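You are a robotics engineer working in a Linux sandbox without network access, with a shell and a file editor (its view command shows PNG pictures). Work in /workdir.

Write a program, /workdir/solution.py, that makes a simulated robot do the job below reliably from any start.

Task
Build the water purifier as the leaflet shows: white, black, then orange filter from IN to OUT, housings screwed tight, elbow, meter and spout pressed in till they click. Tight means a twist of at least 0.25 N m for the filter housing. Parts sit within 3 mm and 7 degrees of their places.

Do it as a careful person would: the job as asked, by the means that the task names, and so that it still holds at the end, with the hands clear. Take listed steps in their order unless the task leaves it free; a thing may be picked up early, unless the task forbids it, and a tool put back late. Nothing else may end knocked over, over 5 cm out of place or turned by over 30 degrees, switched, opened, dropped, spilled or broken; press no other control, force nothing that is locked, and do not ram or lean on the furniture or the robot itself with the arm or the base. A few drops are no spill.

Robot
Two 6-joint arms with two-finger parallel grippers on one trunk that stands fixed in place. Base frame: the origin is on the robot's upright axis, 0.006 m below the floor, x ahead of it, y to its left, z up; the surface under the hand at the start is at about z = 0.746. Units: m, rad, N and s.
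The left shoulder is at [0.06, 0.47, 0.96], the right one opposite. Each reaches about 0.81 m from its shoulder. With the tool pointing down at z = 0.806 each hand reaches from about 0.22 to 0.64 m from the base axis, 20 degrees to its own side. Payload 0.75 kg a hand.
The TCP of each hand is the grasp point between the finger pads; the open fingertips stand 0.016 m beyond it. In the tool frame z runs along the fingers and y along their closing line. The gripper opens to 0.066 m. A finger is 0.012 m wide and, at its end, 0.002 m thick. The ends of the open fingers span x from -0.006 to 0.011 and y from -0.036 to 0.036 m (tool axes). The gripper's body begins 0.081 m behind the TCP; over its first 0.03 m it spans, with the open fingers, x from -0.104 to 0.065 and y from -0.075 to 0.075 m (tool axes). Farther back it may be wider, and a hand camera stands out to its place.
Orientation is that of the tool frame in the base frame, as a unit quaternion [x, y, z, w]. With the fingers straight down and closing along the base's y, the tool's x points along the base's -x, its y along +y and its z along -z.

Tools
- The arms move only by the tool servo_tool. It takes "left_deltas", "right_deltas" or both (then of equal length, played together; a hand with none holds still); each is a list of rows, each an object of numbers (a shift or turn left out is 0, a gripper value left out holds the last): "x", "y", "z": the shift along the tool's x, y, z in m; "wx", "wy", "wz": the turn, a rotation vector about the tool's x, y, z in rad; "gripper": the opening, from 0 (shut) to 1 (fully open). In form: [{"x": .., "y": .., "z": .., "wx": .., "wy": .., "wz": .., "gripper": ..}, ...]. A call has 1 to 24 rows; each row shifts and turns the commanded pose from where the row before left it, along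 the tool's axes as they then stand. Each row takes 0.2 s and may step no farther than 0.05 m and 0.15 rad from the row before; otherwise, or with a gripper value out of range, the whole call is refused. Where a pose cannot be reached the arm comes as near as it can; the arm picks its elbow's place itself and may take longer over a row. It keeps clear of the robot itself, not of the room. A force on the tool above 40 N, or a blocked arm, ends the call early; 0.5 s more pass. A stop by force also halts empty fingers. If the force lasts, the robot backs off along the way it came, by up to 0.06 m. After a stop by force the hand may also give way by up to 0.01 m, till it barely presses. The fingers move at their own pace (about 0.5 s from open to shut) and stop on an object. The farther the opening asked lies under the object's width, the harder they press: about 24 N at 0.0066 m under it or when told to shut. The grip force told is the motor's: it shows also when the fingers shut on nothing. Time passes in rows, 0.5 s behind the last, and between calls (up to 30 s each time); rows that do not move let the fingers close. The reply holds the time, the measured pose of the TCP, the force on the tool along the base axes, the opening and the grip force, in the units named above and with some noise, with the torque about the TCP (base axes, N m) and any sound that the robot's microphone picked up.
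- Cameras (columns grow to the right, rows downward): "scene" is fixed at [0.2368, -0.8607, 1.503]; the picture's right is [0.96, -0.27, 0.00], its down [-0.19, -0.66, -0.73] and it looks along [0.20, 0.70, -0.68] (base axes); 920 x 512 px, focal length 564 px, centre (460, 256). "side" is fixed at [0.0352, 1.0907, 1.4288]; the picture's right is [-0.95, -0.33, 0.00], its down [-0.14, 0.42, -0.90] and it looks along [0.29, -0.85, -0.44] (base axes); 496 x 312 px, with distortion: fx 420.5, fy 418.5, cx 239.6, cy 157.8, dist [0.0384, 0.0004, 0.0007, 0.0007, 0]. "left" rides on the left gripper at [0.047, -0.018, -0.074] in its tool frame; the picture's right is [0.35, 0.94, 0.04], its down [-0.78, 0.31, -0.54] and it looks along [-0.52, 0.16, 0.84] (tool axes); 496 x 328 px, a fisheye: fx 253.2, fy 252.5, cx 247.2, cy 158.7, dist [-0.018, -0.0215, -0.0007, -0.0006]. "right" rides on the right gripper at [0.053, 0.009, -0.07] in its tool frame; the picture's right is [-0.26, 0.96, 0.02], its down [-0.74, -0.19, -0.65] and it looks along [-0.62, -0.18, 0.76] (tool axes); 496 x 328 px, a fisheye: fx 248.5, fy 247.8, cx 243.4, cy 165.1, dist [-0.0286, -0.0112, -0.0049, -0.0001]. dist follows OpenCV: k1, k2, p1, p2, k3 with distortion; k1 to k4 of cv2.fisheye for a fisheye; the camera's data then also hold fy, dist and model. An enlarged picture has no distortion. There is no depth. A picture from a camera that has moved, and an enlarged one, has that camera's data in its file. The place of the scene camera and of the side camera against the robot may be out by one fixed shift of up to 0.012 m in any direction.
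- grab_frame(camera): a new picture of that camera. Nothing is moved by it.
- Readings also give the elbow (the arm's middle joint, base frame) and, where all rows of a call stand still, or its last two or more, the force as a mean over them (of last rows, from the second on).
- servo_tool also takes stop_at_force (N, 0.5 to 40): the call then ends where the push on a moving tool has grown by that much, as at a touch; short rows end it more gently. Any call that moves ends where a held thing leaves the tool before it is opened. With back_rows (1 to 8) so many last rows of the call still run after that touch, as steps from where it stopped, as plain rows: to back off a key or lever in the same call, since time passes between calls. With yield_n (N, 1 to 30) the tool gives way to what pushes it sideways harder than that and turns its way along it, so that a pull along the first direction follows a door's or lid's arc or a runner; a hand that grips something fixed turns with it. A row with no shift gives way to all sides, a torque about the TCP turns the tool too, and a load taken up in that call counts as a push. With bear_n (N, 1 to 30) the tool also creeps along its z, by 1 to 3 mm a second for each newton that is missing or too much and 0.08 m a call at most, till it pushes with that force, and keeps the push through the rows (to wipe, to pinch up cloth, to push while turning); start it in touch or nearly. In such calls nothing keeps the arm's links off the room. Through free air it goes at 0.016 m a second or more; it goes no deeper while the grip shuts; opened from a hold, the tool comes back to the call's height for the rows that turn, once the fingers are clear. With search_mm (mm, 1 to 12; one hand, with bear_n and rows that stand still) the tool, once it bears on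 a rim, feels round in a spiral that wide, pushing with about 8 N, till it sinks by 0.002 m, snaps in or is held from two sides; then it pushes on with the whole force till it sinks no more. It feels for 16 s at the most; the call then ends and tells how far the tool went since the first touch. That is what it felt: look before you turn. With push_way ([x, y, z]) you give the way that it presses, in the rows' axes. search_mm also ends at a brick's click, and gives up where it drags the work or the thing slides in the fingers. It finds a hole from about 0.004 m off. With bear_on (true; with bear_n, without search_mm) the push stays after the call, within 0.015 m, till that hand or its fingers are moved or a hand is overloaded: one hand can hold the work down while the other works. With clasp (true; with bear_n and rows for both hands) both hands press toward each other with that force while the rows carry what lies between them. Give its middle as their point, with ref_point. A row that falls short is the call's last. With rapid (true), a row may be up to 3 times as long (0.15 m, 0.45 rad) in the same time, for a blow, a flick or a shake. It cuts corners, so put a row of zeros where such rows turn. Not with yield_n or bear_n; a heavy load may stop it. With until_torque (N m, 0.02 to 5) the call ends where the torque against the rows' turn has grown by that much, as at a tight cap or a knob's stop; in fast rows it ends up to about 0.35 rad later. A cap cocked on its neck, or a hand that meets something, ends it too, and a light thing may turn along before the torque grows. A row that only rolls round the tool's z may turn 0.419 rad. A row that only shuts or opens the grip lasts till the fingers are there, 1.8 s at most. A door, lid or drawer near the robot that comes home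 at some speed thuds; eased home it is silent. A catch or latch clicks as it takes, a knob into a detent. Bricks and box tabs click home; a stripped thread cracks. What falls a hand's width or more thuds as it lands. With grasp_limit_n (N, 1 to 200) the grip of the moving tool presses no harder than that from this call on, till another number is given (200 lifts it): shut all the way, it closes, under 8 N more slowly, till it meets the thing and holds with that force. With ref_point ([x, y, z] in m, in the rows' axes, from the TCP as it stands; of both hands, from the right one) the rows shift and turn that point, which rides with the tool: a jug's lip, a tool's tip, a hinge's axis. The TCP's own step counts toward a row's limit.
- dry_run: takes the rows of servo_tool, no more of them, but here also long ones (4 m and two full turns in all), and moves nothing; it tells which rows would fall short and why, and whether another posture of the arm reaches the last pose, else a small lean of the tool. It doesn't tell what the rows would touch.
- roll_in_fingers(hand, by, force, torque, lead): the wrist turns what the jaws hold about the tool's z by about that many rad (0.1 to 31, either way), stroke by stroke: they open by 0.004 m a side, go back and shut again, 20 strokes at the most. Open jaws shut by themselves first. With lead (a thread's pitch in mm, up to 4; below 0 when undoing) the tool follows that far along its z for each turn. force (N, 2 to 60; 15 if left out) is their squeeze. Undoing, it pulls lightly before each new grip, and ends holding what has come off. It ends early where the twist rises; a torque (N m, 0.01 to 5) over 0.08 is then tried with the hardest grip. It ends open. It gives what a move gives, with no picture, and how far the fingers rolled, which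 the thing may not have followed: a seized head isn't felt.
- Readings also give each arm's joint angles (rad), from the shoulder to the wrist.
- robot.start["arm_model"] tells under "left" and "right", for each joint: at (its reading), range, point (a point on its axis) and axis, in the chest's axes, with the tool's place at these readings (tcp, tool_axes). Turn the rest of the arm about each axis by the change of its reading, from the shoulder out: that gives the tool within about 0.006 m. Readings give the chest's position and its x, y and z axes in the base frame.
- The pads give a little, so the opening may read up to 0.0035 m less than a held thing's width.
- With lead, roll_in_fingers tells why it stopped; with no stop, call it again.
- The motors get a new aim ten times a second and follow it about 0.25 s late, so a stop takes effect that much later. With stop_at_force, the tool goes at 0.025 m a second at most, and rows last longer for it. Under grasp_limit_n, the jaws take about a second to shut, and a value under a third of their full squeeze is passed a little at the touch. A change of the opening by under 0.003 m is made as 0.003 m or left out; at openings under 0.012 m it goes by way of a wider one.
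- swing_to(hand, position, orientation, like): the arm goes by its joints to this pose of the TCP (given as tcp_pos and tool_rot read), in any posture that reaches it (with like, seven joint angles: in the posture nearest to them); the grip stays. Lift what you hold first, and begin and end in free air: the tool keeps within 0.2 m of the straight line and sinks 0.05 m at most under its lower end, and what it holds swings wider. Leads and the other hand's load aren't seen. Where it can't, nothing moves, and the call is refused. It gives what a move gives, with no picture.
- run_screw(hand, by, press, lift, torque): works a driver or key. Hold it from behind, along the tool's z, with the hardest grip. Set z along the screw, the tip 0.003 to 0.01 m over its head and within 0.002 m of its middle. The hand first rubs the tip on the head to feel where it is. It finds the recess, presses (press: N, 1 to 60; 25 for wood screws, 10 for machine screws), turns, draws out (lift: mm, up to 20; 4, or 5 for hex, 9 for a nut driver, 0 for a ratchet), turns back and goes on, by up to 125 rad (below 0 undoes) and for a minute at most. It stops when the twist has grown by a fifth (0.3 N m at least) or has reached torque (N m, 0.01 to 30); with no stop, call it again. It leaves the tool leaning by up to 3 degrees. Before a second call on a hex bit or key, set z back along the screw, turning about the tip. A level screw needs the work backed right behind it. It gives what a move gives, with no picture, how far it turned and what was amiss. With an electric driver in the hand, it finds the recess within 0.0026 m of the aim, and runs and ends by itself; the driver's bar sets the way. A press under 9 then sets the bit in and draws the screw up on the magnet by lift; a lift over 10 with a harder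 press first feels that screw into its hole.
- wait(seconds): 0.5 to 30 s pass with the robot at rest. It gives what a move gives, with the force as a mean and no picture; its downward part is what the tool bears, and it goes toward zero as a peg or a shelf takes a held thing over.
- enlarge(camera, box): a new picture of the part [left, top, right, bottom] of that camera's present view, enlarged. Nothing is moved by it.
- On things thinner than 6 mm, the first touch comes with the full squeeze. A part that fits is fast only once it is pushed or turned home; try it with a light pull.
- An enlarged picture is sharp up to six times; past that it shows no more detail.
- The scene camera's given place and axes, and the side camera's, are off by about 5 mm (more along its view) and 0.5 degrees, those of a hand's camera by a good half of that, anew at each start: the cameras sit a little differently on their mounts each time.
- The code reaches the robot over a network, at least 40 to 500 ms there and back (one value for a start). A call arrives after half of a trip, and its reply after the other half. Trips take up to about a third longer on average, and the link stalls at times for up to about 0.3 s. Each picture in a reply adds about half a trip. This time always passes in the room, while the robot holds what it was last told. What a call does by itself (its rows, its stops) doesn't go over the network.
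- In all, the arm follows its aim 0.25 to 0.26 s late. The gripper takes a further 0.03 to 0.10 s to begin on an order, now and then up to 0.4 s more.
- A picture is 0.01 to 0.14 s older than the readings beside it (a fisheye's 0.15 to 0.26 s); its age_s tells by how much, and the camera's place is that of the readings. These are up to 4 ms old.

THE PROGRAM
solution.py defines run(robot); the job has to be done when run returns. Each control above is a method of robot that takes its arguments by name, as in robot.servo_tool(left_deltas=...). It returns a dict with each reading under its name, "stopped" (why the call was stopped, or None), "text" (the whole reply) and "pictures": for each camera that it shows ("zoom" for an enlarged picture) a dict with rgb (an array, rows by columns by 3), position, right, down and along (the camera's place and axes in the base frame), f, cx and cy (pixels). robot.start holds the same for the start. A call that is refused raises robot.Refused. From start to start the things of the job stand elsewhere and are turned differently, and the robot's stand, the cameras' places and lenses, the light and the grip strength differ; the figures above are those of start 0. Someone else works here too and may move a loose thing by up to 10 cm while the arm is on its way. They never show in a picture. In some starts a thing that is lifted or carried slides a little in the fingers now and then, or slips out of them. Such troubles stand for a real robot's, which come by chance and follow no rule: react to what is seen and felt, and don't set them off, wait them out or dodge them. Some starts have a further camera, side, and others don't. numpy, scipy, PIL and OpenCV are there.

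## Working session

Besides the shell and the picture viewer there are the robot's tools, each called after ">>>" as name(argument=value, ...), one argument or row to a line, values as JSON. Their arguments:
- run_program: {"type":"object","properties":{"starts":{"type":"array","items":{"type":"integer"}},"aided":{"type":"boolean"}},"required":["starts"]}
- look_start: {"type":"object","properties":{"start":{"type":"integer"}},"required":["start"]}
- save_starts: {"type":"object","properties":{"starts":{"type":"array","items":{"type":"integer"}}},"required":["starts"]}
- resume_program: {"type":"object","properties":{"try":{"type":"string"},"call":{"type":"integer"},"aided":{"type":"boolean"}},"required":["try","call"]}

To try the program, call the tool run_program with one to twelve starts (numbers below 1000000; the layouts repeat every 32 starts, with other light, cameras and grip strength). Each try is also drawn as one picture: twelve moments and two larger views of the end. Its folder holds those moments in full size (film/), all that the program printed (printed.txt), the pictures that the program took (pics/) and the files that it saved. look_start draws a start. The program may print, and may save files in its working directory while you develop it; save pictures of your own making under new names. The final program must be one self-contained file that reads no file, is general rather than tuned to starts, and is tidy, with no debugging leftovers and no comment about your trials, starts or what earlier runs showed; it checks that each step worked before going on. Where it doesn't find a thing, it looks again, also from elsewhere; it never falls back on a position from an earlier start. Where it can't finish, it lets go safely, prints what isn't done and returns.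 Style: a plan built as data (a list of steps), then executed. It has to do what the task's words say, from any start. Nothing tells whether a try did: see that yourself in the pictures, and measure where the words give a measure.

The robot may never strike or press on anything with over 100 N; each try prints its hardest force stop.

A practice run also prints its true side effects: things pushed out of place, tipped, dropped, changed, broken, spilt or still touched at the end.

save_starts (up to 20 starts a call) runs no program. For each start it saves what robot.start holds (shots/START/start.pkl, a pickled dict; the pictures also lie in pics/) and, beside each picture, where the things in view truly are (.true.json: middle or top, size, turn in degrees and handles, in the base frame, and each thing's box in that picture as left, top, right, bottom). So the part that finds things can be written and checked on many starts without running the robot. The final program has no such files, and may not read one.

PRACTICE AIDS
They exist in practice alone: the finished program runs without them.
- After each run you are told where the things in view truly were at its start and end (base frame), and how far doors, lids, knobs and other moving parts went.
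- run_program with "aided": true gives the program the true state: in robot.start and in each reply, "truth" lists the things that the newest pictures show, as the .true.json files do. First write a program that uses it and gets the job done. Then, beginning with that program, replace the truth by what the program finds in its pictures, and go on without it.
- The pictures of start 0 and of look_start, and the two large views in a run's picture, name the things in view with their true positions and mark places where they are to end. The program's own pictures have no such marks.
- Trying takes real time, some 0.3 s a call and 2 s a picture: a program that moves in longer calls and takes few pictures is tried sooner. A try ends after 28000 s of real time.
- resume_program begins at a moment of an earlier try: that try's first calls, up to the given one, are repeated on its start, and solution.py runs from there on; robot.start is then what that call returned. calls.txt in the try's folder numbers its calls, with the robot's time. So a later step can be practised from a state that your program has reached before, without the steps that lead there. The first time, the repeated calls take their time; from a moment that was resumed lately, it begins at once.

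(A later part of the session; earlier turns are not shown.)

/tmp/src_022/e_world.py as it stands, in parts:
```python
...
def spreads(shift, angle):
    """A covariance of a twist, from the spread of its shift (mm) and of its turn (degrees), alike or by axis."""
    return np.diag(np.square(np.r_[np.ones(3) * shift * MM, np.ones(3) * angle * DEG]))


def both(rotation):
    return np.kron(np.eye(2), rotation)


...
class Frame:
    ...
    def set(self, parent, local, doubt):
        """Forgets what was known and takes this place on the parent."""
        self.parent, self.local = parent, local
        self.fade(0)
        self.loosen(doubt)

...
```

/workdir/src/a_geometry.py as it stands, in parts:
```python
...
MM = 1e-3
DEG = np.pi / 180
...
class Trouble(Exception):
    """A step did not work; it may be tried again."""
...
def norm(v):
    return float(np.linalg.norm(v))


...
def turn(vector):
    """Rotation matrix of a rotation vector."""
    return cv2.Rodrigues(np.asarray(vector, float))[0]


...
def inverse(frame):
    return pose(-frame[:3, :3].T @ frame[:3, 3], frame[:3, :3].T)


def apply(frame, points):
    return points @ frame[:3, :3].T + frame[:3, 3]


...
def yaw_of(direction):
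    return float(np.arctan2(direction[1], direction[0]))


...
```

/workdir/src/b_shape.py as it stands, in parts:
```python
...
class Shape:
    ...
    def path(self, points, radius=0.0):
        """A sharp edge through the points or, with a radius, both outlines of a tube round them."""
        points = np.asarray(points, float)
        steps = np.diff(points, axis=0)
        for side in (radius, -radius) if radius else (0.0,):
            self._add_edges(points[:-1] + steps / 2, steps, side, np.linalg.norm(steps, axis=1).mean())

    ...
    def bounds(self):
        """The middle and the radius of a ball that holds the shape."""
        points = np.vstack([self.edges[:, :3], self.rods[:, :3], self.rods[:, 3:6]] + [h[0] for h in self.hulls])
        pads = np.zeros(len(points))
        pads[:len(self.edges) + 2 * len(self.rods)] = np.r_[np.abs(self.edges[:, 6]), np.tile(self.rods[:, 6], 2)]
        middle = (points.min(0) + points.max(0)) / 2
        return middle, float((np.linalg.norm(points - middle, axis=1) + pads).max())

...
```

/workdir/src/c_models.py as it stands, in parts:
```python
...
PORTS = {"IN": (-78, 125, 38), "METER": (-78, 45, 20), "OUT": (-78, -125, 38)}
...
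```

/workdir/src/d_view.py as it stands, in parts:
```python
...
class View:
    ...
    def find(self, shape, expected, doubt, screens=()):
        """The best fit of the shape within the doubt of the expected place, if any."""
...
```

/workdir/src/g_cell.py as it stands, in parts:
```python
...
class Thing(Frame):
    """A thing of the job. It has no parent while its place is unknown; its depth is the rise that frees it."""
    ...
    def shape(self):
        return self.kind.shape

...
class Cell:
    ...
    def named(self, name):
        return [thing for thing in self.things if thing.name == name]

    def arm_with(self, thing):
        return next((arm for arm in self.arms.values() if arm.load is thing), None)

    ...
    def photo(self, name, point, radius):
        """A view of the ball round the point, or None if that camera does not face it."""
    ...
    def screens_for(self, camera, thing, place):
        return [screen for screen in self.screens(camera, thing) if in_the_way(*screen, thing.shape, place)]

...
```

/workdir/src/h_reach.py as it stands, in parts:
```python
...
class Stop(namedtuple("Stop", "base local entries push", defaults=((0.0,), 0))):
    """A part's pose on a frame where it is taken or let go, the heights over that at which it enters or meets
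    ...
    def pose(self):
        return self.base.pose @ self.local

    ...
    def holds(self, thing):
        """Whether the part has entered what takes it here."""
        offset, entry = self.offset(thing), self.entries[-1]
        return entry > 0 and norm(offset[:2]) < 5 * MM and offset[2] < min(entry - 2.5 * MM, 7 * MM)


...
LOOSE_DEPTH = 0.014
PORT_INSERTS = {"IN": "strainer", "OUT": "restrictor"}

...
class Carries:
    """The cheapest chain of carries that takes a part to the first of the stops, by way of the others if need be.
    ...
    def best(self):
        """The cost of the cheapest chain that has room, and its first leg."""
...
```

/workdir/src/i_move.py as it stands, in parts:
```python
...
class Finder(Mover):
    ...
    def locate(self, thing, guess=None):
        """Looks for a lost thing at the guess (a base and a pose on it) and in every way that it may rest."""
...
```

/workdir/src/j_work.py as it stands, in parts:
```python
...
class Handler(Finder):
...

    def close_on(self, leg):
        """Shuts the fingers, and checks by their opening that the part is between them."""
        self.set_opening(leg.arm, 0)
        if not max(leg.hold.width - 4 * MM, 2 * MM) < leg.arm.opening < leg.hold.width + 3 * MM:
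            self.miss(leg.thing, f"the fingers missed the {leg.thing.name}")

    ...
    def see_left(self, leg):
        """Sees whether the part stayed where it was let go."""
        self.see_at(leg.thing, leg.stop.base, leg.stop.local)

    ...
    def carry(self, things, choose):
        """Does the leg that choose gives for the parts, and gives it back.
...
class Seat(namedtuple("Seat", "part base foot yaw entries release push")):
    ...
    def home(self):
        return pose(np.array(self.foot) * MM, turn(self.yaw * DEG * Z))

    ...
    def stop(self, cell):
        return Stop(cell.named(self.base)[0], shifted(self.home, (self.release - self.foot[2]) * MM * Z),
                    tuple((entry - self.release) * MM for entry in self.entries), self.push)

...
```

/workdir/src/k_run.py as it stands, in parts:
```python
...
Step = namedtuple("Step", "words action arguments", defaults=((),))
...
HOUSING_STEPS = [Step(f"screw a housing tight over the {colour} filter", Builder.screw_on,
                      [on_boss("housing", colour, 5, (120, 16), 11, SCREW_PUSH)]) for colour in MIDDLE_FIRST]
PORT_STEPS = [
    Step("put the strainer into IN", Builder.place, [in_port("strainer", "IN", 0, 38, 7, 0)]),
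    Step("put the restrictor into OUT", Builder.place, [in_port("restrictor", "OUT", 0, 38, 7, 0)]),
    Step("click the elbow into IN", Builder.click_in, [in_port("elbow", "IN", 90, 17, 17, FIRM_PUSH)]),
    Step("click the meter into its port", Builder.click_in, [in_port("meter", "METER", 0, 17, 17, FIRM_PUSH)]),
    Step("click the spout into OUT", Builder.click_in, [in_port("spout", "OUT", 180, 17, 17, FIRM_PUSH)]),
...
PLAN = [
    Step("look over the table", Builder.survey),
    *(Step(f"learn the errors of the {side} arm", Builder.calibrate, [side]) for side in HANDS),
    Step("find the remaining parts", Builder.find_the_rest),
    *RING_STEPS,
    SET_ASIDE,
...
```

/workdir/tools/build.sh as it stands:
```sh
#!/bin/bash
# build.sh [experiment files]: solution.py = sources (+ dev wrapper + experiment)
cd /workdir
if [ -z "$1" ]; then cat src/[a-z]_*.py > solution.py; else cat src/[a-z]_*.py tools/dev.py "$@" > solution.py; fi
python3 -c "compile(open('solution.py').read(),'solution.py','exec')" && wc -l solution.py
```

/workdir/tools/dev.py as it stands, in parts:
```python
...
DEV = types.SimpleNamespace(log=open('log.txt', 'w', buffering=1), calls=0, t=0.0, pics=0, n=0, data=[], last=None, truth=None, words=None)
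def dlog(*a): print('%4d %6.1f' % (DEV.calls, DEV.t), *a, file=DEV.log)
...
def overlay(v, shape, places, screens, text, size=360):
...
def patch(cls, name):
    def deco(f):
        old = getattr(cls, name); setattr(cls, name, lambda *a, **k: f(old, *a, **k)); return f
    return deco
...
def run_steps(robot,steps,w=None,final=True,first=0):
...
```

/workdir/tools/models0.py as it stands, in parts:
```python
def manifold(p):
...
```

```bash
cd /workdir && cat > tools/snaps.py <<'E'
import os,re,sys,numpy as np
num=lambda l,k=1:np.array(l.split('[')[k].split(']')[0].replace(',',' ').split(),float)
part=sys.argv[1]; home={'spout':(-78,-125,180),'elbow':(-78,125,90)}[part]
dy=lambda y:(y-home[2]+180)%360-180
R=[]
for run in sorted(os.listdir('runs')):
    if run[:3]<sys.argv[2] or not os.path.exists(f'runs/{run}/log.txt'): continue
    L=open(f'runs/{run}/log.txt').readlines(); seen=None; cur=None; leg=''
    for i,l in enumerate(L):
        if ' LEG ' in l:
            cur=l.split()[3]
            if cur==part and 'held' not in l and len(l.split())>9: leg=l.split()[4]+' '+' '.join(l.split()[6:10]).replace('tilt ','')
        if 'SOUND snap' in l and cur==part:
            at=next((num(m) for m in L[i:i+4] if '  at [' in m),None); mv=next((m for m in L[i:i+4] if ' move ' in m),None)
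            after=next((num(m) for m in L[i:] if f'SEEN {part} True' in m),None)
            if at is not None and after is not None and seen is not None: R.append((at[2],'%s %3s %4s z%4.1f p%s y %4.1f>%4.1f %s'%(run[:3],run[9:],l.split()[0],at[2],mv.split()[-1],dy(seen[5]),dy(after[5]),leg)))
        if f'SEEN {part} True' in l: seen=num(l)
R=[r[1] for r in (sorted(R) if len(sys.argv)>3 else R)]
print('\n'.join(R))
E
python tools/snaps.py spout 027 s | sed 's/right /r/; s/left /l/; s/ w12//' | awk '{$3="";print}' | paste - - | column -t | tr -s ' '
```

```text
bash: column: command not found
```

```bash
cd /workdir && python tools/snaps.py spout 027 s | sed 's/right /r/; s/left /l/; s/ w12//; s/z /z/; s/> />/' | awk '{$3="";print}' | paste -d'|' - - | tr -s ' '
```

```text
027 16 z4.9 p12 y 0.7>4.4 2.6 r3>0|039 114 z6.8 p18 y 0.6>5.7 2.6 r3>0
039 119 z11.0 p18 y 0.1>2.0 2.7 r33>30|039 118 z17.8 p18 y -0.2>1.7 2.3 r3>0
039 117 z18.0 p18 y -1.7>4.0 2.3 r3>0|027 19 z18.1 p12 y -3.4>-0.2 2.3 r3>0
039 109 z18.1 p12 y 3.2>0.4 2.3 r3>0|027 21 z18.2 p18 y 3.4>-0.3 2.3 r3>0
038 112 z18.3 p18 y -2.3>4.7 2.2 r3>0|028 84 z18.4 p24 y 0.2>1.2 2.2 r3>0
037 102 z18.5 p24 y -2.2>0.4 2.2 r3>0|037 101 z18.6 p18 y -0.4>5.1 2.5 r3>0
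039 118 z18.6 p12 y 0.1>6.3 2.3 r3>0|033 60 z18.7 p18 y -1.0>2.4 2.4 r3>0
038 111 z18.7 p18 y -2.4>-9.1 2.5 r3>0|035 0 z18.9 p18 y -2.3>-0.2 2.3 r4>0
032 31 z19.0 p18 y -1.6>3.0 2.5 r2>0|035 7 z19.0 p18 y 0.8>-0.6 2.3 r4>0
035 3 z19.1 p18 y -3.6>0.9 2.3 r2>0|027 18 z19.2 p18 y 0.7>0.7 2.3 r3>0
034 0 z19.2 p18 y -1.1>0.9 2.3 r3>0|037 104 z19.2 p12 y 0.8>0.6 2.2 r2>0
038 111 z19.2 p18 y -2.6>2.0 2.4 r3>0|034 5 z19.3 p12 y -1.6>-0.1 2.4 r3>0
038 113 z19.3 p6 y 0.5>0.6 2.2 r3>0|038 132 z19.3 p12 y 1.3>-2.9 2.6 r3>0
039 132 z19.6 p12 y 2.9>-4.4 2.6 r3>0|033 47 z19.7 p18 y -3.8>0.9 2.4 r3>0
037 95 z19.9 p18 y -2.2>0.1 2.4 r3>0|038 110 z19.9 p18 y -1.7>2.7 2.4 r3>0
033 55 z20.0 p12 y 0.4>0.3 2.6 r62>60|028 52 z20.1 p12 y -0.3>-0.3 2.3 r2>0
038 108 z20.1 p12 y 1.5>0.7 2.3 r3>0|028 20 z20.2 p12 y 2.0>1.3 2.2 r3>0
033 59 z20.2 p6 y 2.1>1.4 2.2 r3>0|033 28 z20.3 p12 y 2.6>-0.2 2.4 r4>0
037 92 z20.3 p12 y 0.9>-2.4 2.7 r4>0|032 23 z20.4 p12 y 1.1>1.4 2.7 r33>30
038 138 z20.4 p12 y -1.9>0.0 2.1 r3>0|037 107 z20.8 p12 y -1.7>-0.3 2.2 r3>0
039 115 z20.8 p12 y 1.0>0.9 2.3 r3>0|039 116 z20.9 p12 y -0.6>0.8 2.3 r2>0
027 17 z21.0 p12 y 0.3>-0.1 2.3 r3>0|032 27 z21.0 p12 y -1.1>1.9 2.2 r3>0
035 9 z21.1 p18 y -1.3>-0.8 2.7 r60>60|
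```

```bash
cd /workdir && for d in runs/0{27,28,32,33,34,35,37,38,39}_start*; do [ -f $d/log.txt ] && grep -H "TROUBLE.*\(spout\|elbow\|meter\)" $d/log.txt | sed 's/runs.//; s/.log.txt:/ /' | awk '{$3="";$4="";print}'; done; echo; for d in runs/0{27,28,32,33,34,35,37,38,39}_start*; do [ -f $d/log.txt ] && awk -v d=${d#runs/} '/LEG spout.*held/{t=$9} /INHAND spout/{gsub(/[][]/," "); s=s sprintf(" (%.0f %.0f p%.0f)",$5,$7,$9)} END{if(s)print substr(d,2,2),substr(d,10),t,s}' $d/log.txt; done | cut -c1-110
```

```text
027_start19 1074   the meter is not where it was
027_start19 1084   the meter is not where it was
027_start21 932   the elbow needs another hold
028_start20 918   the elbow needs another hold
032_start27 1054   the spout is not where it was
032_start28 738   the elbow is not where it was
032_start28 774   the meter needs another hold
033_start28 1000   the meter is not where it was
033_start28 1013   the meter is not where it was
033_start28 1037   the meter needs another hold
033_start59 1002   the elbow did not go down into its place
033_start59 1018   the elbow did not go down into its place
033_start60 1013   the meter is not where it was
033_start63 980   the meter is not where it was
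033_start63 1038   the meter was not found
033_start63 1102   the meter was not found
033_start63 1161   the meter was not found
033_start63 1225   the meter was not found
033_start63 1285   the meter was not found
033_start63 1349   the meter was not found
034_start0 107   the meter slipped out of the fingers
034_start0 126   the meter slipped out of the fingers
035_start2 102   the meter is not where it was
035_start3 167   the meter is not where it was
037_start100 1843   the spout did not get home
037_start100 2110   the spout did not get home
037_start100 2374   the spout did not get home
037_start100 2640   the spout did not get home
037_start100 2909   the spout did not get home
037_start100 3173   the spout did not get home
037_start100 3440   the spout did not get home
038_start109 1152   the meter was not found
038_start109 1211   the meter was not found
038_start109 1269   the meter was not found
038_start109 1329   the meter was not found
038_start109 1392   the meter was not found
038_start109 1451   the meter was not found
038_start109 1510   the meter was not found
038_start111 1147   the spout sits askew and does not come out again
039_start118 1192   the spout did not go down into its place

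27 16 tilt  (-1 -1 p-0) (-0 -0 p-0)
27 17 tilt  (0 -0 p0) (0 -1 p0)
27 18 tilt  (0 0 p0) (-0 -0 p0) (-0 1 p-2) (-0 -0 p0)
27 19 tilt  (-0 1 p-1) (0 -2 p0)
27 21 tilt  (-1 4 p-1) (0 -3 p-0)
28 20 tilt  (1 -0 p-0) (0 -0 p0) (1 0 p1) (1 -1 p-3)
28 52 tilt  (-0 -0 p-0) (0 -0 p-0)
28 84 tilt  (1 -0 p2) (-0 0 p-0) (2 -0 p2) (1 -1 p-2)
32 23 tilt  (0 -0 p0) (-0 1 p-3)
32 27 tilt  (-0 2 p-0) (0 -1 p0)
32 31 tilt  (1 1 p0) (-1 -1 p-0)
33 28 tilt  (-0 1 p-1) (0 -1 p0)
33 47 tilt  (0 2 p-0) (0 5 p0)
33 55 tilt  (-0 0 p2) (-2 -0 p-2)
33 59 tilt  (0 -0 p-0) (-0 -0 p-0)
33 60 tilt  (-0 1 p-0) (0 -1 p1)
34 0 tilt  (0 -0 p-0) (-0 -0 p-0)
34 2   (-0 -0 p-0) (-0 -0 p-0)
34 5 tilt  (0 1 p0) (-0 -2 p0)
34 9   (-0 0 p-0) (-0 0 p-0)
35 0 tilt  (0 0 p0) (-0 4 p-0)
35 2   (-0 -0 p-0) (-0 -0 p-0)
35 3 tilt  (-0 1 p-0) (0 -2 p1)
35 7 tilt  (-0 1 p-0) (0 -1 p0)
35 9 tilt  (-0 0 p-0) (-0 -0 p-0) (-1 0 p-1) (0 -1 p1)
37 100 tilt  (-0 -0 p0) (-0 -0 p-0)
37 101 tilt  (0 0 p0) (-0 -0 p-0)
37 102 tilt  (-0 -0 p-0) (0 -0 p0)
37 104 tilt  (0 0 p0) (0 -0 p0)
37 107 tilt  (0 1 p0) (1 -1 p0)
37 92 tilt  (-1 -0 p-0) (-0 4 p0)
37 95 tilt  (0 -2 p0) (0 0 p0) (3 0 p2) (2 -1 p-0)
38 108 tilt  (0 -1 p0) (-1 0 p-1)
38 110 tilt  (-0 0 p-0) (-0 -0 p-0)
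38 111 tilt  (0 -0 p1) (0 0 p-0) (-3 2 p2) (1 5 p-0)
38 112 tilt  (0 -0 p1) (0 -1 p0)
38 113 tilt  (-0 1 p-0) (0 -1 p-0)
38 132 tilt  (1 -0 p-0) (0 0 p0)
38 138 tilt  (0 -0 p-0) (-1 -1 p-1)
39 109 tilt  (-0 -1 p0) (0 0 p-0)
39 114 tilt  (1 0 p1) (-1 -1 p1) (-1 1 p-1) (-1 -1 p0)
39 115 tilt  (-0 2 p-1) (0 -3 p0)
39 116 tilt  (-0 -1 p1) (-0 -1 p-0) (1 0 p1) (2 -1 p-3)
39 117 tilt  (-1 1 p-1) (0 -2 p0)
39 118 tilt  (1 1 p0) (-1 -2 p1) (-2 0 p0) (2 -2 p-2) (0 15 p2) (1 -1 p-1)
39 119 tilt  (-1 -0 p-2) (1 -0 p2)
39 132 tilt  (2 -2 p0) (0 1 p-0)
```

```bash
cd /workdir && sed -n '/def sight/,$p' src/d_view.py | sed -n '/def fit/,$p'; sed -n '/def take_fit/,/^class/p' src/e_world.py; sed -n '/^def viewpoints/,/^def /p' src/h_plan.py; sed -n '/^def free_turn/,/^def /p' src/h_plan.py
```

```text
    def fit(self, shape, place, expected, doubt, screens=(), reach=2 * MM):
        """Draws the shape from the place onto the edges within reach; the expected place and its doubt restrain it."""
        restraint = np.linalg.inv(doubt + np.diag(np.square([0.3 * MM] * 3 + [0.3 * DEG] * 3)))
        sight = self.sight(shape, place, screens)
        if len(sight.points) < 12:
            return None
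        scale = self.focal / np.median(sight.points[:, 2])
        noise = np.hypot(0.4, 0.15 * MM * scale)
        for spread in np.geomspace(np.clip(reach * scale, 2.5, 12), 1.0 + noise / 2, 5):
            offsets, clear = self.match(sight, spread)
            slopes, twist, gone = self.slopes(sight, place[:3, 3]), np.zeros(6), twist_between(expected, place)
            for _ in range(3):
                weights = clear * sight.weights / (1 + ((offsets - slopes @ twist) / (0.6 * spread)) ** 2) ** 1.5
                weights *= 30 / max(weights.sum(), 8) / noise ** 2
                information = slopes.T @ (slopes * weights[:, None])
                twist = np.linalg.solve(information + restraint, slopes.T @ (weights * offsets) - restraint @ gone)
            offsets = offsets - slopes @ twist
            share = balanced(sight.normals, sight.weights) @ ((clear > 0.1) & (np.abs(offsets) < 0.6 + noise))
            place = nudged(place, twist)
            sight = self.sight(shape, place, screens)
            if len(sight.points) < 12:
                return None
        spots = sample(self.image, self.project(sight.spots)[None])[0] if len(sight.spots) else np.zeros((0, 3))
        alike = likeness(spots, COLOUR_TABLE[sight.spot_colours])
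        colours = [alike[sight.spot_colours == colour].mean() for colour in main_colours(sight)]
        return Fit(place, information, slopes.T @ (weights * offsets), share, min(colours, default=0.7), sight.share,
                   2 * norm(sight.pixels.std(0)) / scale, sight.weights.sum())

    def find(self, shape, expected, doubt, screens=()):
        """The best fit of the shape within the doubt of the expected place, if any."""
        sight = self.sight(shape, expected, screens)
        if len(sight.points) < 12:
            return None
        middle = sight.points.mean(0)
        scale = self.focal / middle[2]
        extent = norm(sight.pixels.std(0)) / scale
        slopes = self.slopes(sight, middle) / scale
        moves = slopes.T @ slopes / len(slopes)
        bends = moves[3:, 3:] - moves[3:, :2] @ np.linalg.solve(moves[:2, :2] + 1e-4 * np.eye(2), moves[:2, 3:])
        root = np.linalg.cholesky(doubt[3:, 3:] + 1e-10 * np.eye(3))
        strengths, ways = np.linalg.eigh(root.T @ bends @ root)
        blur, widest = np.sqrt(np.maximum(strengths[1:], 0)) * 2
        blur = max(blur, 2 / scale, widest / 5)
        swing = doubt[:, 3:] @ np.linalg.solve(root.T, ways[:, 2])
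        turns = int(1.3 * widest / blur)
        narrow = doubt - np.outer(swing, swing) * (1 - 1 / (1 + 2 * turns) ** 2)
        arm = lever(middle - expected[:3, 3])[:3]
        shifts, odds, step = shift_grid(arm @ narrow @ arm.T, middle, extent, max(1.5 / scale, 0.4 * MM, blur / 2))
        guesses, scores = [], []
        for sigmas in np.arange(-turns, turns + 1) * 2 * blur / max(widest, 1e-9):
            place = nudged(expected, swing * sigmas)
            found = self.search(self.sight(shape, place, screens) if sigmas else sight, shifts, step)
            found *= 1 - 0.02 * (odds + sigmas ** 2)
            for i in peaks(shifts, found, 3 * step + blur, 2, 0):
                guesses.append(shifted(place, shifts[i]))
                scores.append(found[i])
        fits = [self.fit(shape, guesses[i], expected, doubt, screens, step + blur)
                for i in np.argsort(scores)[::-1][:3] if scores[i] > 0.8 * max(scores)]
        return max(filter(None, fits), key=quality, default=None)

    def find_any(self, shape, expected, doubt, screens, twins):
        """The best fit of the shape at the expected place or at a twin of that, and the offset of its place."""
        best = self.find(shape, expected, doubt, screens), pose()
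        for twin in twins:
            arm = lever(expected[:3, :3] @ twin[:3, 3])
            fit = self.find(shape, expected @ twin, arm @ doubt @ arm.T, screens)
            if fit and (not best[0] or outdoes(fit, best[0])):
                best = fit, twin
        return best


def shift_grid(covariance, middle, extent, finest):
    """Shifts that fill the doubt of a thing's place in the camera, their squared sigmas, and their step."""
    squash = np.diag([1, 1, extent / norm(middle)]) @ turn_onto(Z, unit(middle)).T
    variances, ways = np.linalg.eigh(squash @ covariance @ squash.T)
    widths = 3 * np.sqrt(np.maximum(variances, 1e-12))
    step = max(finest, np.sqrt(widths[1] * widths[2]) / 20, np.prod(widths) ** (1 / 3) / 7)
    lines = [np.arange(-count, count + 1) * step for count in np.round(widths / step).astype(int)]
    cells = np.stack(np.meshgrid(*lines), -1).reshape(-1, 3)
    odds = np.sum((3 * cells / (widths + step)) ** 2, axis=1)
    return cells[odds <= 9] @ ways.T @ np.linalg.inv(squash).T, odds[odds <= 9], step


def quality(fit):
    return fit.edge_share * (0.5 + 0.5 * fit.colour_share)


def outdoes(fit, other):
    """Whether a fit is clearly better than another; it speaks for a fit if it explains many more edges."""
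    more = np.log(fit.count / other.count)
    return quality(fit) + 0.6 * (more - np.clip(more, -0.2, 0.2)) > quality(other) + 0.02


def peaks(places, scores, apart, count, least):
    """The indices of the best scores whose places lie apart."""
    scores, best = np.array(scores, float), []
    while len(best) < count and len(scores) and scores.max() >= least:
        best.append(scores.argmax())
        scores[np.linalg.norm(places - places[best[-1]], axis=1) < apart] = -np.inf
    return best
    def take_fit(self, frame, camera, fit, gate):
        """Takes in what a fit tells of the frame's pose in the camera."""
        strengths, ways = np.linalg.eigh(fit.information)
        known = strengths > 1
        rows = (ways[:, known] * np.sqrt(strengths[known])).T
        pull = ways[:, known].T @ fit.pull / np.sqrt(strengths[known])
        depth = np.r_[fit.pose[:3, 3] * (0.002 + 0.2 * MM / fit.extent), np.zeros(3)]
        floor = spreads(0.12, 0.12) + np.outer(depth, depth)

        def measure():
            place, rates = self.relation(frame, camera)
            return rows @ twist_between(place, fit.pose) + pull, rows @ rates

        return self.update(measure, 9 * np.eye(len(rows)) + rows @ floor @ rows.T, gate)


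class Frame:
def viewpoints(cell, arm, point, count, across=None):
    """Postures, each as unlike the others as may be, from which the hand's camera faces the point.

    A flat thing's turn shows best from above and aslant: across is the normal of its plane."""
    random, outward = np.random.default_rng(1), yaw_of(point - SHOULDERS[arm.side])
    rotations = (spin(2, outward + random.uniform(-0.9, 0.9, 900)) @ spin(1, np.pi - random.uniform(-0.2, 0.9, 900))
                 @ spin(2, random.uniform(-np.pi, np.pi, 900)))
    lens = arm.camera.local
    rays, ranges = rotations @ unit(lens[:3, 2] - 0.15 * lens[:3, 1]), random.uniform(0.27, 0.42, (900, 1))
    q = posture(arm.side, frames(point - rotations @ lens[:3, 3] - rays * ranges, rotations))
    middles, radii = arm.balls(q, FULL_OPENING)
    fine = (strain(q) < 0.3) & ((middles[..., 2] - radii).min(1) > cell.table.pose[2, 3] + 0.19)
    fine[fine] = clearances(cell, middles[fine], radii).min(1) > 0.039
    best = fine if across is None else fine & (rays[:, 2] < -0.65) & (np.abs(np.abs(rays @ across) - 0.47) < 0.2)
    q = q[best if best.sum() >= count else fine]
    chosen = list(q[np.argsort(np.abs(q - arm.q).sum(1))[:1]])
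    while 0 < len(chosen) < min(count, len(q)):
        unlike = np.linalg.norm((q[:, None] - chosen) * (1, 2, 1.5, 1.2, 1.2, 0.5), axis=2).min(1)
        chosen.append(q[unlike.argmax()])
    return sorted(chosen, key=lambda angles: angles[5])
def free_turn(cell, arm, thing, hand, width, stop):
    """The postures, if any, that turn a part within the stop that it stands in, and keep clear of everything."""
    path = straight(arm, thing.pose, shifted(stop.pose, stop.offset(thing)[2] * Z), hand)
    if path is None:
        return None
    gaps = clearances(cell, *arm.balls(path, width, apply(inverse(hand), thing.shape.skin)), [thing])
    return path if (gaps > np.minimum(gaps[[0, -1]].min(0), 0.01) - 3 * MM).all() else None


def route(cell, arm, goal, pace):
```

```bash
cd /workdir
cat > exp/spout.py <<'E'
ATTEMPTS=5
def gauge(w,arm,tag):
    c=w.cell; t=c.named('spout')[0]; out=[]
    for name in [arm.side]:
        v=c.photo(name,t.middle,t.shape.bounds[1]+.015)
        if not v: continue
        back=inverse(v.camera.pose); exp=back@c.manifold.pose@DEV.ref; sp=both(back[:3,:3])
        scr=c.screens_for(v.camera,t,exp)
        f=v.find(t.shape,exp,sp@spreads(np.array([.7,.7,1]),np.array([1,1,5]))@sp.T,scr)
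        if f:
            p=inverse(c.manifold.pose)@v.camera.pose@f.pose; h=inverse(arm.hand.pose)@v.camera.pose@f.pose
            nose=apply(p,np.array([.0498,0,.08]))-apply(p,np.array([0,0,.08]))
            out+=[name,'e%.2f'%f.edge_share,np.r_[p[:3,3]/MM,np.arcsin(p[:2,2])/DEG,yaw_of(-nose)/DEG],'inhand %.1f'%(yaw_of(h[:3,0])/DEG),'hand %.1f'%(yaw_of((inverse(c.manifold.pose)@arm.hand.pose)[:3,1])/DEG)]
            overlay(v,t.shape,[exp,f.pose],scr,'%d %s'%(DEV.calls,tag))
    dlog('GAUGE',tag,*out)
def final(leg): return leg.thing.name=='spout' and leg.stop.push and leg.stop.holds(leg.thing)
@patch(Handler,'close_on')
def _(old,w,leg):
    if final(leg): DEV.ref=leg.thing.local.copy(); gauge(w,leg.arm,'open')
    old(w,leg)
    if final(leg): gauge(w,leg.arm,'shut')
@patch(Handler,'sink')
def _(old,w,leg):
    if final(leg): gauge(w,leg.arm,'turned')
    old(w,leg)
    if final(leg): gauge(w,leg.arm,'sunk')
@patch(Mover,'open_to')
def _(old,w,arm,o):
    r=old(w,arm,o)
    if arm.work and arm.work.name=='spout' and arm.work.clicked: gauge(w,arm,'opened')
    return r
def unfit(w,yaw):
    c=w.cell; t=c.named('spout')[0]; t.fitted=False
    if not t.parent and not w.locate(t): raise Trouble('spout gone')
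    if not c.arm_with(t) and norm((t.pose[:3,3]-apply(c.manifold.pose,np.array(PORTS['OUT'])*MM))[:2])>.01: return
    stops=[Stop(c.manifold,pose(np.array(PORTS['METER'])*MM-LOOSE_DEPTH*Z,turn((yaw+k*40*DEG)*Z)),(LOOSE_DEPTH,)) for k in range(9)]
    def choose(some):
        return next(filter(None,(Carries(c,t,[s]).best()[1] for s in stops)),None)
    w.see_left(w.carry([t],choose))
def run(robot):
    w=run_steps(robot,PLAN[:4],final=False); c=w.cell
    c.named('restrictor')[0].fitted=True
    for s in HOUSING_STEPS:
        g=Thing(c.estimate,'housing'); g.set(c.manifold,s.arguments[0].home,spreads(0,0)); g.fitted=True; c.things.append(g)
    r=np.random.default_rng(); steps=[PORT_STEPS[4]]
    for i in range(4): steps+=[Step('unfit',unfit,[r.uniform(0,7)]),PORT_STEPS[4]]
    run_steps(robot,steps,w,first=4)
E
tools/build.sh exp/spout.py
```

```text
2926 solution.py
```

>>> run_program(
  starts=[128,135,114,132,111,118,117,112],
  aided=true,
)

```text
start 128: the program ran to its end; ended at 1093 s after 726 calls; force stops 0; side effects: none; picture: runs/042_start128/film.png
truly, at the start (base frame, m): sealing ring middle [0.335, -0.027, 0.763], turned 99.0 degrees; white filter middle [0.454, -0.326, 0.794], turned 52.0 degrees; filter plug middle [0.516, -0.413, 0.755], turned -53.0 degrees; sealing ring middle [0.346, -0.117, 0.763], turned 97.0 degrees; black filter middle [0.593, -0.472, 0.794], turned -7.0 degrees; filter plug middle [0.675, 0.083, 0.755], turned 20.0 degrees; sealing ring middle [0.356, -0.206, 0.763], turned -64.0 degrees; orange filter middle [0.416, -0.414, 0.794], turned 152.0 degrees; filter plug middle [0.47, -0.499, 0.755], turned 16.0 degrees; inlet strainer middle [0.565, -0.561, 0.755], turned -157.0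 degrees; flow restrictor middle [0.316, -0.321, 0.755], turned 160.0 degrees; filter housing middle [0.669, 0.235, 0.776], turned 96.0 degrees; filter housing middle [0.4, 0.363, 0.776], turned -162.0 degrees; filter housing middle [0.514, 0.181, 0.776], turned -75.0 degrees; inlet elbow middle [0.361, 0.259, 0.755], turned 60.0 degrees; pressure meter middle [0.583, 0.075, 0.767], turned -111.0 degrees
truly, at the end (base frame, m): sealing ring middle [0.335, -0.027, 0.763], turned 99.0 degrees; white filter middle [0.454, -0.326, 0.794], turned 52.0 degrees; filter plug middle [0.516, -0.413, 0.755], turned -53.0 degrees; sealing ring middle [0.346, -0.117, 0.763], turned 97.0 degrees; black filter middle [0.593, -0.472, 0.794], turned -7.0 degrees; filter plug middle [0.675, 0.083, 0.755], turned 20.0 degrees; sealing ring middle [0.356, -0.206, 0.763], turned -64.0 degrees; orange filter middle [0.416, -0.414, 0.794], turned 152.0 degrees; filter plug middle [0.47, -0.499, 0.755], turned 16.0 degrees; inlet strainer middle [0.565, -0.561, 0.755], turned -157.0 degrees; flow restrictor middle [0.316, -0.321, 0.755], turned 160.0 degrees; filter housing middle [0.669, 0.235, 0.776], turned 96.0 degrees; filter housing middle [0.4, 0.363, 0.776], turned -162.0 degrees; filter housing middle [0.514, 0.181, 0.776], turned -75.0 degrees; inlet elbow middle [0.361, 0.26, 0.756], turned 60.0 degrees; pressure meter middle [0.583, 0.075, 0.767], turned -111.0 degrees
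DONE 
calls 86 pics 51 sim 123s cpu 13s mem 293MB
DONE 
calls 726 pics 218 sim 1092s cpu 72s mem 293MB

start 135: the program ran to its end; ended at 640 s after 403 calls; force stops 1, the hardest at 40 N; side effects: none; picture: runs/042_start135/film.png
truly, at the start (base frame, m): sealing ring middle [0.329, -0.007, 0.76], turned -72.0 degrees; white filter middle [0.516, -0.571, 0.791], turned 61.0 degrees; filter plug middle [0.536, -0.264, 0.752], turned -168.0 degrees; sealing ring middle [0.327, -0.096, 0.76], turned -92.0 degrees; black filter middle [0.44, -0.246, 0.791], turned -58.0 degrees; filter plug middle [0.313, -0.328, 0.752], turned 52.0 degrees; sealing ring middle [0.326, -0.187, 0.76], turned 89.0 degrees; orange filter middle [0.601, -0.117, 0.791], turned -127.0 degrees; filter plug middle [0.462, -0.321, 0.752], turned -112.0 degrees; inlet strainer middle [0.287, -0.266, 0.752], turned 10.0 degrees; flow restrictor middle [0.372, 0.429, 0.752], turned 30.0 degrees; filter housing middle [0.534, 0.157, 0.773], turned -5.0 degrees; filter housing middle [0.553, 0.25, 0.773], turned -20.0 degrees; filter housing middle [0.438, 0.32, 0.773], turned 59.0 degrees; inlet elbow middle [0.351, 0.109, 0.753], turned -3.0 degrees; pressure meter middle [0.304, 0.371, 0.764], turned 23.0 degrees
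truly, at the end (base frame, m): sealing ring middle [0.329, -0.007, 0.76], turned -72.0 degrees; white filter middle [0.516, -0.571, 0.791], turned 61.0 degrees; filter plug middle [0.536, -0.264, 0.752], turned -168.0 degrees; sealing ring middle [0.327, -0.096, 0.76], turned -92.0 degrees; black filter middle [0.44, -0.246, 0.791], turned -58.0 degrees; filter plug middle [0.313, -0.328, 0.752], turned 52.0 degrees; sealing ring middle [0.326, -0.187, 0.76], turned 89.0 degrees; orange filter middle [0.601, -0.117, 0.791], turned -127.0 degrees; filter plug middle [0.462, -0.321, 0.752], turned -112.0 degrees; inlet strainer middle [0.287, -0.266, 0.752], turned 10.0 degrees; flow restrictor middle [0.372, 0.429, 0.752], turned 30.0 degrees; filter housing middle [0.534, 0.157, 0.773], turned -5.0 degrees; filter housing middle [0.553, 0.25, 0.773], turned -20.0 degrees; filter housing middle [0.438, 0.32, 0.773], turned 59.0 degrees; inlet elbow middle [0.351, 0.109, 0.753], turned -3.0 degrees; pressure meter middle [0.304, 0.371, 0.764], turned 23.0 degrees
DONE 
calls 85 pics 49 sim 140s cpu 15s mem 280MB
FAILED 5 unfit 295:spout sits askew and does not come out again|356:right hand is caught|368:right hand is caught|381:right hand is caught|393:right hand is caught
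calls 403 pics 135 sim 638s cpu 39s mem 280MB

start 114: the program ran to its end; ended at 555 s after 342 calls; force stops 2, the hardest at 59 N; side effects: none; picture: runs/042_start114/film.png
truly, at the start (base frame, m): sealing ring middle [0.362, -0.056, 0.758], turned 81.0 degrees; white filter middle [0.499, -0.304, 0.789], turned 64.0 degrees; filter plug middle [0.607, -0.15, 0.75], turned 36.0 degrees; sealing ring middle [0.344, -0.148, 0.758], turned 78.0 degrees; black filter middle [0.339, -0.426, 0.789], turned -169.0 degrees; filter plug middle [0.5, -0.477, 0.75], turned -167.0 degrees; sealing ring middle [0.323, -0.232, 0.758], turned 77.0 degrees; orange filter middle [0.601, -0.495, 0.789], turned -92.0 degrees; filter plug middle [0.612, -0.3, 0.75], turned 155.0 degrees; inlet strainer middle [0.333, 0.37, 0.751], turned 91.0 degrees; flow restrictor middle [0.443, -0.29, 0.751], turned 139.0 degrees; filter housing middle [0.642, 0.121, 0.771], turned 32.0 degrees; filter housing middle [0.711, 0.368, 0.771], turned 38.0 degrees; filter housing middle [0.525, 0.157, 0.771], turned -121.0 degrees; inlet elbow middle [0.375, 0.143, 0.751], turned 134.0 degrees; pressure meter middle [0.605, 0.315, 0.763], turned -7.0 degrees
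truly, at the end (base frame, m): sealing ring middle [0.362, -0.056, 0.758], turned 81.0 degrees; white filter middle [0.499, -0.304, 0.789], turned 64.0 degrees; filter plug middle [0.607, -0.15, 0.75], turned 36.0 degrees; sealing ring middle [0.344, -0.148, 0.758], turned 78.0 degrees; black filter middle [0.339, -0.426, 0.789], turned -169.0 degrees; filter plug middle [0.5, -0.477, 0.75], turned -167.0 degrees; sealing ring middle [0.323, -0.232, 0.758], turned 77.0 degrees; orange filter middle [0.601, -0.495, 0.789], turned -92.0 degrees; filter plug middle [0.612, -0.3, 0.75], turned 155.0 degrees; inlet strainer middle [0.333, 0.37, 0.751], turned 91.0 degrees; flow restrictor middle [0.443, -0.29, 0.751], turned 139.0 degrees; filter housing middle [0.642, 0.121, 0.771], turned 32.0 degrees; filter housing middle [0.711, 0.368, 0.771], turned 38.0 degrees; filter housing middle [0.525, 0.157, 0.771], turned -121.0 degrees; inlet elbow middle [0.375, 0.143, 0.751], turned 134.0 degrees; pressure meter middle [0.605, 0.315, 0.763], turned -7.0 degrees
DONE 
calls 81 pics 45 sim 127s cpu 14s mem 278MB
FAILED 4 click the spout into OUT 254:spout sits askew and does not come out again|296:something held right arm up|314:something held right arm up|324:something held right arm up|334:something held right arm up
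calls 342 pics 121 sim 554s cpu 51s mem 278MB

start 132: the program ran to its end; ended at 359 s after 261 calls; force stops 0; side effects: none; picture: runs/042_start132/film.png
truly, at the start (base frame, m): sealing ring middle [0.3, -0.055, 0.753], turned 102.0 degrees; white filter middle [0.503, -0.623, 0.784], turned -110.0 degrees; filter plug middle [0.498, -0.489, 0.745], turned 161.0 degrees; sealing ring middle [0.314, -0.149, 0.753], turned -103.0 degrees; black filter middle [0.42, -0.418, 0.784], turned -172.0 degrees; filter plug middle [0.245, -0.23, 0.745], turned 74.0 degrees; sealing ring middle [0.329, -0.234, 0.753], turned 95.0 degrees; orange filter middle [0.537, -0.334, 0.784], turned -136.0 degrees; filter plug middle [0.347, -0.323, 0.745], turned -168.0 degrees; inlet strainer middle [0.249, 0.06, 0.746], turned -166.0 degrees; flow restrictor middle [0.324, -0.511, 0.746], turned 4.0 degrees; filter housing middle [0.568, 0.115, 0.766], turned 127.0 degrees; filter housing middle [0.363, 0.386, 0.766], turned -84.0 degrees; filter housing middle [0.43, 0.106, 0.766], turned 130.0 degrees; inlet elbow middle [0.322, 0.251, 0.747], turned 156.0 degrees; pressure meter middle [0.258, 0.293, 0.758], turned 50.0 degrees
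truly, at the end (base frame, m): sealing ring middle [0.3, -0.055, 0.753], turned 102.0 degrees; white filter middle [0.503, -0.623, 0.784], turned -110.0 degrees; filter plug middle [0.498, -0.489, 0.745], turned 161.0 degrees; sealing ring middle [0.314, -0.149, 0.753], turned -103.0 degrees; black filter middle [0.42, -0.418, 0.784], turned -172.0 degrees; filter plug middle [0.245, -0.23, 0.745], turned 74.0 degrees; sealing ring middle [0.329, -0.234, 0.753], turned 95.0 degrees; orange filter middle [0.537, -0.334, 0.784], turned -136.0 degrees; filter plug middle [0.347, -0.323, 0.745], turned -168.0 degrees; inlet strainer middle [0.249, 0.06, 0.746], turned -166.0 degrees; flow restrictor middle [0.324, -0.511, 0.746], turned 4.0 degrees; filter housing middle [0.568, 0.115, 0.766], turned 127.0 degrees; filter housing middle [0.363, 0.386, 0.766], turned -84.0 degrees; filter housing middle [0.43, 0.106, 0.766], turned 130.0 degrees; inlet elbow middle [0.322, 0.251, 0.747], turned 156.0 degrees; pressure meter middle [0.258, 0.293, 0.758], turned 50.0 degrees
DONE 
calls 93 pics 56 sim 118s cpu 15s mem 290MB
FAILED 5 unfit 203:spout sits askew and does not come out again|219:something held right arm up|227:spout is not where it was|248:something held right arm up|257:spout is not where it was
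calls 261 pics 104 sim 358s cpu 32s mem 290MB

start 111: the program ran to its end; ended at 711 s after 429 calls; force stops 4, the hardest at 40 N; side effects: none; picture: runs/042_start111/film.png
truly, at the start (base frame, m): sealing ring middle [0.299, 0.082, 0.751], turned -100.0 degrees; white filter middle [0.614, -0.364, 0.782], turned 16.0 degrees; filter plug middle [0.562, -0.014, 0.743], turned 115.0 degrees; sealing ring middle [0.282, -0.002, 0.751], turned -106.0 degrees; black filter middle [0.411, -0.436, 0.782], turned 148.0 degrees; filter plug middle [0.294, -0.178, 0.743], turned -138.0 degrees; sealing ring middle [0.264, -0.095, 0.751], turned 77.0 degrees; orange filter middle [0.409, -0.208, 0.782], turned 20.0 degrees; filter plug middle [0.264, -0.249, 0.743], turned -16.0 degrees; inlet strainer middle [0.307, -0.287, 0.743], turned 21.0 degrees; flow restrictor middle [0.595, 0.371, 0.743], turned 38.0 degrees; filter housing middle [0.498, 0.245, 0.764], turned -74.0 degrees; filter housing middle [0.431, 0.496, 0.764], turned -166.0 degrees; filter housing middle [0.704, 0.432, 0.764], turned 5.0 degrees; inlet elbow middle [0.347, 0.374, 0.744], turned -161.0 degrees; pressure meter middle [0.693, 0.282, 0.755], turned -85.0 degrees
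truly, at the end (base frame, m): sealing ring middle [0.298, 0.081, 0.751], turned -100.0 degrees; white filter middle [0.614, -0.364, 0.782], turned 16.0 degrees; filter plug middle [0.562, -0.014, 0.743], turned 115.0 degrees; sealing ring middle [0.282, -0.002, 0.751], turned -106.0 degrees; black filter middle [0.411, -0.436, 0.782], turned 148.0 degrees; filter plug middle [0.294, -0.178, 0.743], turned -138.0 degrees; sealing ring middle [0.264, -0.095, 0.751], turned 77.0 degrees; orange filter middle [0.409, -0.208, 0.782], turned 20.0 degrees; filter plug middle [0.264, -0.249, 0.743], turned -16.0 degrees; inlet strainer middle [0.307, -0.287, 0.743], turned 21.0 degrees; flow restrictor middle [0.595, 0.371, 0.743], turned 38.0 degrees; filter housing middle [0.498, 0.245, 0.764], turned -74.0 degrees; filter housing middle [0.431, 0.496, 0.764], turned -166.0 degrees; filter housing middle [0.704, 0.432, 0.764], turned 5.0 degrees; inlet elbow middle [0.347, 0.374, 0.744], turned -161.0 degrees; pressure meter middle [0.693, 0.282, 0.755], turned -85.0 degrees
DONE 
calls 80 pics 47 sim 131s cpu 14s mem 287MB
FAILED 7 unfit 202:something held left arm up|386:right hand is caught|401:right hand is caught|415:something held right arm up|421:spout slid in fingers|425:spout needs another hold
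calls 429 pics 124 sim 710s cpu 47s mem 287MB

start 118: the program ran to its end; ended at 865 s after 692 calls; force stops 0; side effects: none; picture: runs/042_start118/film.png
truly, at the start (base frame, m): sealing ring middle [0.326, -0.133, 0.758], turned -69.0 degrees; white filter middle [0.634, -0.369, 0.789], turned -86.0 degrees; filter plug middle [0.349, -0.558, 0.75], turned -87.0 degrees; sealing ring middle [0.329, -0.223, 0.758], turned 92.0 degrees; black filter middle [0.347, -0.463, 0.789], turned -43.0 degrees; filter plug middle [0.592, -0.31, 0.75], turned -17.0 degrees; sealing ring middle [0.332, -0.312, 0.758], turned 92.0 degrees; orange filter middle [0.552, -0.741, 0.789], turned 59.0 degrees; filter plug middle [0.516, -0.444, 0.75], turned -120.0 degrees; inlet strainer middle [0.524, 0.165, 0.751], turned -147.0 degrees; flow restrictor middle [0.304, -0.55, 0.751], turned 96.0 degrees; filter housing middle [0.618, 0.036, 0.771], turned -109.0 degrees; filter housing middle [0.609, 0.219, 0.771], turned -160.0 degrees; filter housing middle [0.447, 0.074, 0.771], turned 92.0 degrees; inlet elbow middle [0.505, 0.024, 0.751], turned 18.0 degrees; pressure meter middle [0.59, -0.181, 0.763], turned 133.0 degrees
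truly, at the end (base frame, m): sealing ring middle [0.323, -0.132, 0.758], turned -72.0 degrees; white filter middle [0.634, -0.369, 0.789], turned -86.0 degrees; filter plug middle [0.349, -0.558, 0.75], turned -87.0 degrees; sealing ring middle [0.322, -0.222, 0.758], turned 89.0 degrees; black filter middle [0.347, -0.463, 0.789], turned -43.0 degrees; filter plug middle [0.592, -0.31, 0.75], turned -17.0 degrees; sealing ring middle [0.321, -0.312, 0.758], turned 90.0 degrees; orange filter middle [0.552, -0.741, 0.789], turned 59.0 degrees; filter plug middle [0.516, -0.444, 0.75], turned -120.0 degrees; inlet strainer middle [0.524, 0.165, 0.751], turned -147.0 degrees; flow restrictor middle [0.304, -0.55, 0.751], turned 96.0 degrees; filter housing middle [0.618, 0.036, 0.771], turned -109.0 degrees; filter housing middle [0.609, 0.219, 0.771], turned -160.0 degrees; filter housing middle [0.447, 0.074, 0.771], turned 92.0 degrees; inlet elbow middle [0.505, 0.024, 0.751], turned 18.0 degrees; pressure meter middle [0.59, -0.181, 0.763], turned 133.0 degrees
DONE 
calls 95 pics 60 sim 131s cpu 18s mem 269MB
FAILED 8 click the spout into OUT 202:spout sits askew and does not come out again|256:something held right arm up|262:spout slid in fingers|405:spout slid in fingers|451:spout slipped out of fingers|495:fingers missed spout|664:spout was not found|684:spout needs another hold|688:spout is not where it was
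calls 692 pics 354 sim 864s cpu 119s mem 269MB

start 117: the program ran to its end; ended at 435 s after 289 calls; force stops 2, the hardest at 70 N; side effects: none; picture: runs/042_start117/film.png
truly, at the start (base frame, m): sealing ring middle [0.313, 0.008, 0.762], turned -63.0 degrees; white filter middle [0.795, -0.259, 0.793], turned 159.0 degrees; filter plug middle [0.458, -0.256, 0.754], turned -93.0 degrees; sealing ring middle [0.325, -0.08, 0.762], turned 96.0 degrees; black filter middle [0.757, -0.346, 0.793], turned -55.0 degrees; filter plug middle [0.632, -0.153, 0.754], turned 88.0 degrees; sealing ring middle [0.336, -0.17, 0.762], turned -65.0 degrees; orange filter middle [0.356, -0.387, 0.793], turned 151.0 degrees; filter plug middle [0.585, -0.298, 0.754], turned 93.0 degrees; inlet strainer middle [0.383, -0.043, 0.754], turned 110.0 degrees; flow restrictor middle [0.605, -0.094, 0.754], turned -118.0 degrees; filter housing middle [0.426, 0.257, 0.775], turned -95.0 degrees; filter housing middle [0.455, 0.404, 0.775], turned 72.0 degrees; filter housing middle [0.646, 0.266, 0.775], turned -171.0 degrees; inlet elbow middle [0.367, 0.135, 0.755], turned 67.0 degrees; pressure meter middle [0.364, 0.337, 0.766], turned 116.0 degrees
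truly, at the end (base frame, m): sealing ring middle [0.313, 0.008, 0.762], turned -63.0 degrees; white filter middle [0.795, -0.259, 0.793], turned 159.0 degrees; filter plug middle [0.458, -0.256, 0.754], turned -93.0 degrees; sealing ring middle [0.325, -0.08, 0.762], turned 96.0 degrees; black filter middle [0.757, -0.346, 0.793], turned -55.0 degrees; filter plug middle [0.632, -0.153, 0.754], turned 88.0 degrees; sealing ring middle [0.336, -0.17, 0.762], turned -65.0 degrees; orange filter middle [0.356, -0.387, 0.793], turned 151.0 degrees; filter plug middle [0.585, -0.298, 0.754], turned 93.0 degrees; inlet strainer middle [0.383, -0.043, 0.754], turned 110.0 degrees; flow restrictor middle [0.605, -0.094, 0.754], turned -118.0 degrees; filter housing middle [0.426, 0.257, 0.775], turned -95.0 degrees; filter housing middle [0.455, 0.404, 0.775], turned 72.0 degrees; filter housing middle [0.646, 0.266, 0.775], turned -171.0 degrees; inlet elbow middle [0.367, 0.135, 0.755], turned 67.0 degrees; pressure meter middle [0.364, 0.337, 0.766], turned 116.0 degrees
DONE 
calls 88 pics 53 sim 136s cpu 15s mem 297MB
FAILED 5 unfit 201:spout sits askew and does not come out again|236:spout sits askew and does not come out again|248:spout is not where it was|270:something held right arm up|281:something held right arm up
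calls 289 pics 115 sim 434s cpu 30s mem 297MB

start 112: the program ran to its end; ended at 1348 s after 760 calls; force stops 4, the hardest at 40 N; side effects: none; picture: runs/042_start112/film.png
truly, at the start (base frame, m): sealing ring middle [0.354, 0.048, 0.761], turned 97.0 degrees; white filter middle [0.345, -0.247, 0.792], turned 2.0 degrees; filter plug middle [0.556, -0.216, 0.753], turned -106.0 degrees; sealing ring middle [0.365, -0.041, 0.761], turned -61.0 degrees; black filter middle [0.6, -0.115, 0.792], turned -17.0 degrees; filter plug middle [0.625, -0.362, 0.753], turned -139.0 degrees; sealing ring middle [0.373, -0.131, 0.761], turned 93.0 degrees; orange filter middle [0.378, -0.466, 0.792], turned -57.0 degrees; filter plug middle [0.605, -0.039, 0.753], turned -19.0 degrees; inlet strainer middle [0.487, -0.379, 0.753], turned 117.0 degrees; flow restrictor middle [0.519, -0.332, 0.753], turned 114.0 degrees; filter housing middle [0.478, 0.19, 0.774], turned 22.0 degrees; filter housing middle [0.629, 0.353, 0.774], turned -32.0 degrees; filter housing middle [0.467, 0.455, 0.774], turned 6.0 degrees; inlet elbow middle [0.465, 0.344, 0.754], turned 20.0 degrees; pressure meter middle [0.274, 0.366, 0.765], turned -126.0 degrees
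truly, at the end (base frame, m): sealing ring middle [0.354, 0.048, 0.761], turned 97.0 degrees; white filter middle [0.345, -0.247, 0.792], turned 2.0 degrees; filter plug middle [0.556, -0.216, 0.753], turned -106.0 degrees; sealing ring middle [0.365, -0.041, 0.761], turned -61.0 degrees; black filter middle [0.6, -0.115, 0.792], turned -17.0 degrees; filter plug middle [0.625, -0.362, 0.753], turned -139.0 degrees; sealing ring middle [0.373, -0.131, 0.761], turned 93.0 degrees; orange filter middle [0.378, -0.466, 0.792], turned -57.0 degrees; filter plug middle [0.699, -0.049, 0.753], turned -74.0 degrees; inlet strainer middle [0.487, -0.379, 0.753], turned 117.0 degrees; flow restrictor middle [0.519, -0.332, 0.753], turned 114.0 degrees; filter housing middle [0.478, 0.19, 0.774], turned 22.0 degrees; filter housing middle [0.629, 0.353, 0.774], turned -32.0 degrees; filter housing middle [0.467, 0.455, 0.774], turned 6.0 degrees; inlet elbow middle [0.465, 0.344, 0.754], turned 20.0 degrees; pressure meter middle [0.274, 0.366, 0.765], turned -126.0 degrees
DONE 
calls 107 pics 71 sim 178s cpu 20s mem 282MB
FAILED 8 click the spout into OUT 229:spout slid in fingers|414:spout sits askew and does not come out again|449:right hand is caught|474:spout did not go down into its place|575:spout is not where it was|629:spout needs another hold|635:spout is not where it was|685:spout is not where it was|756:spout needs another hold
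calls 760 pics 365 sim 1346s cpu 131s mem 282MB
```

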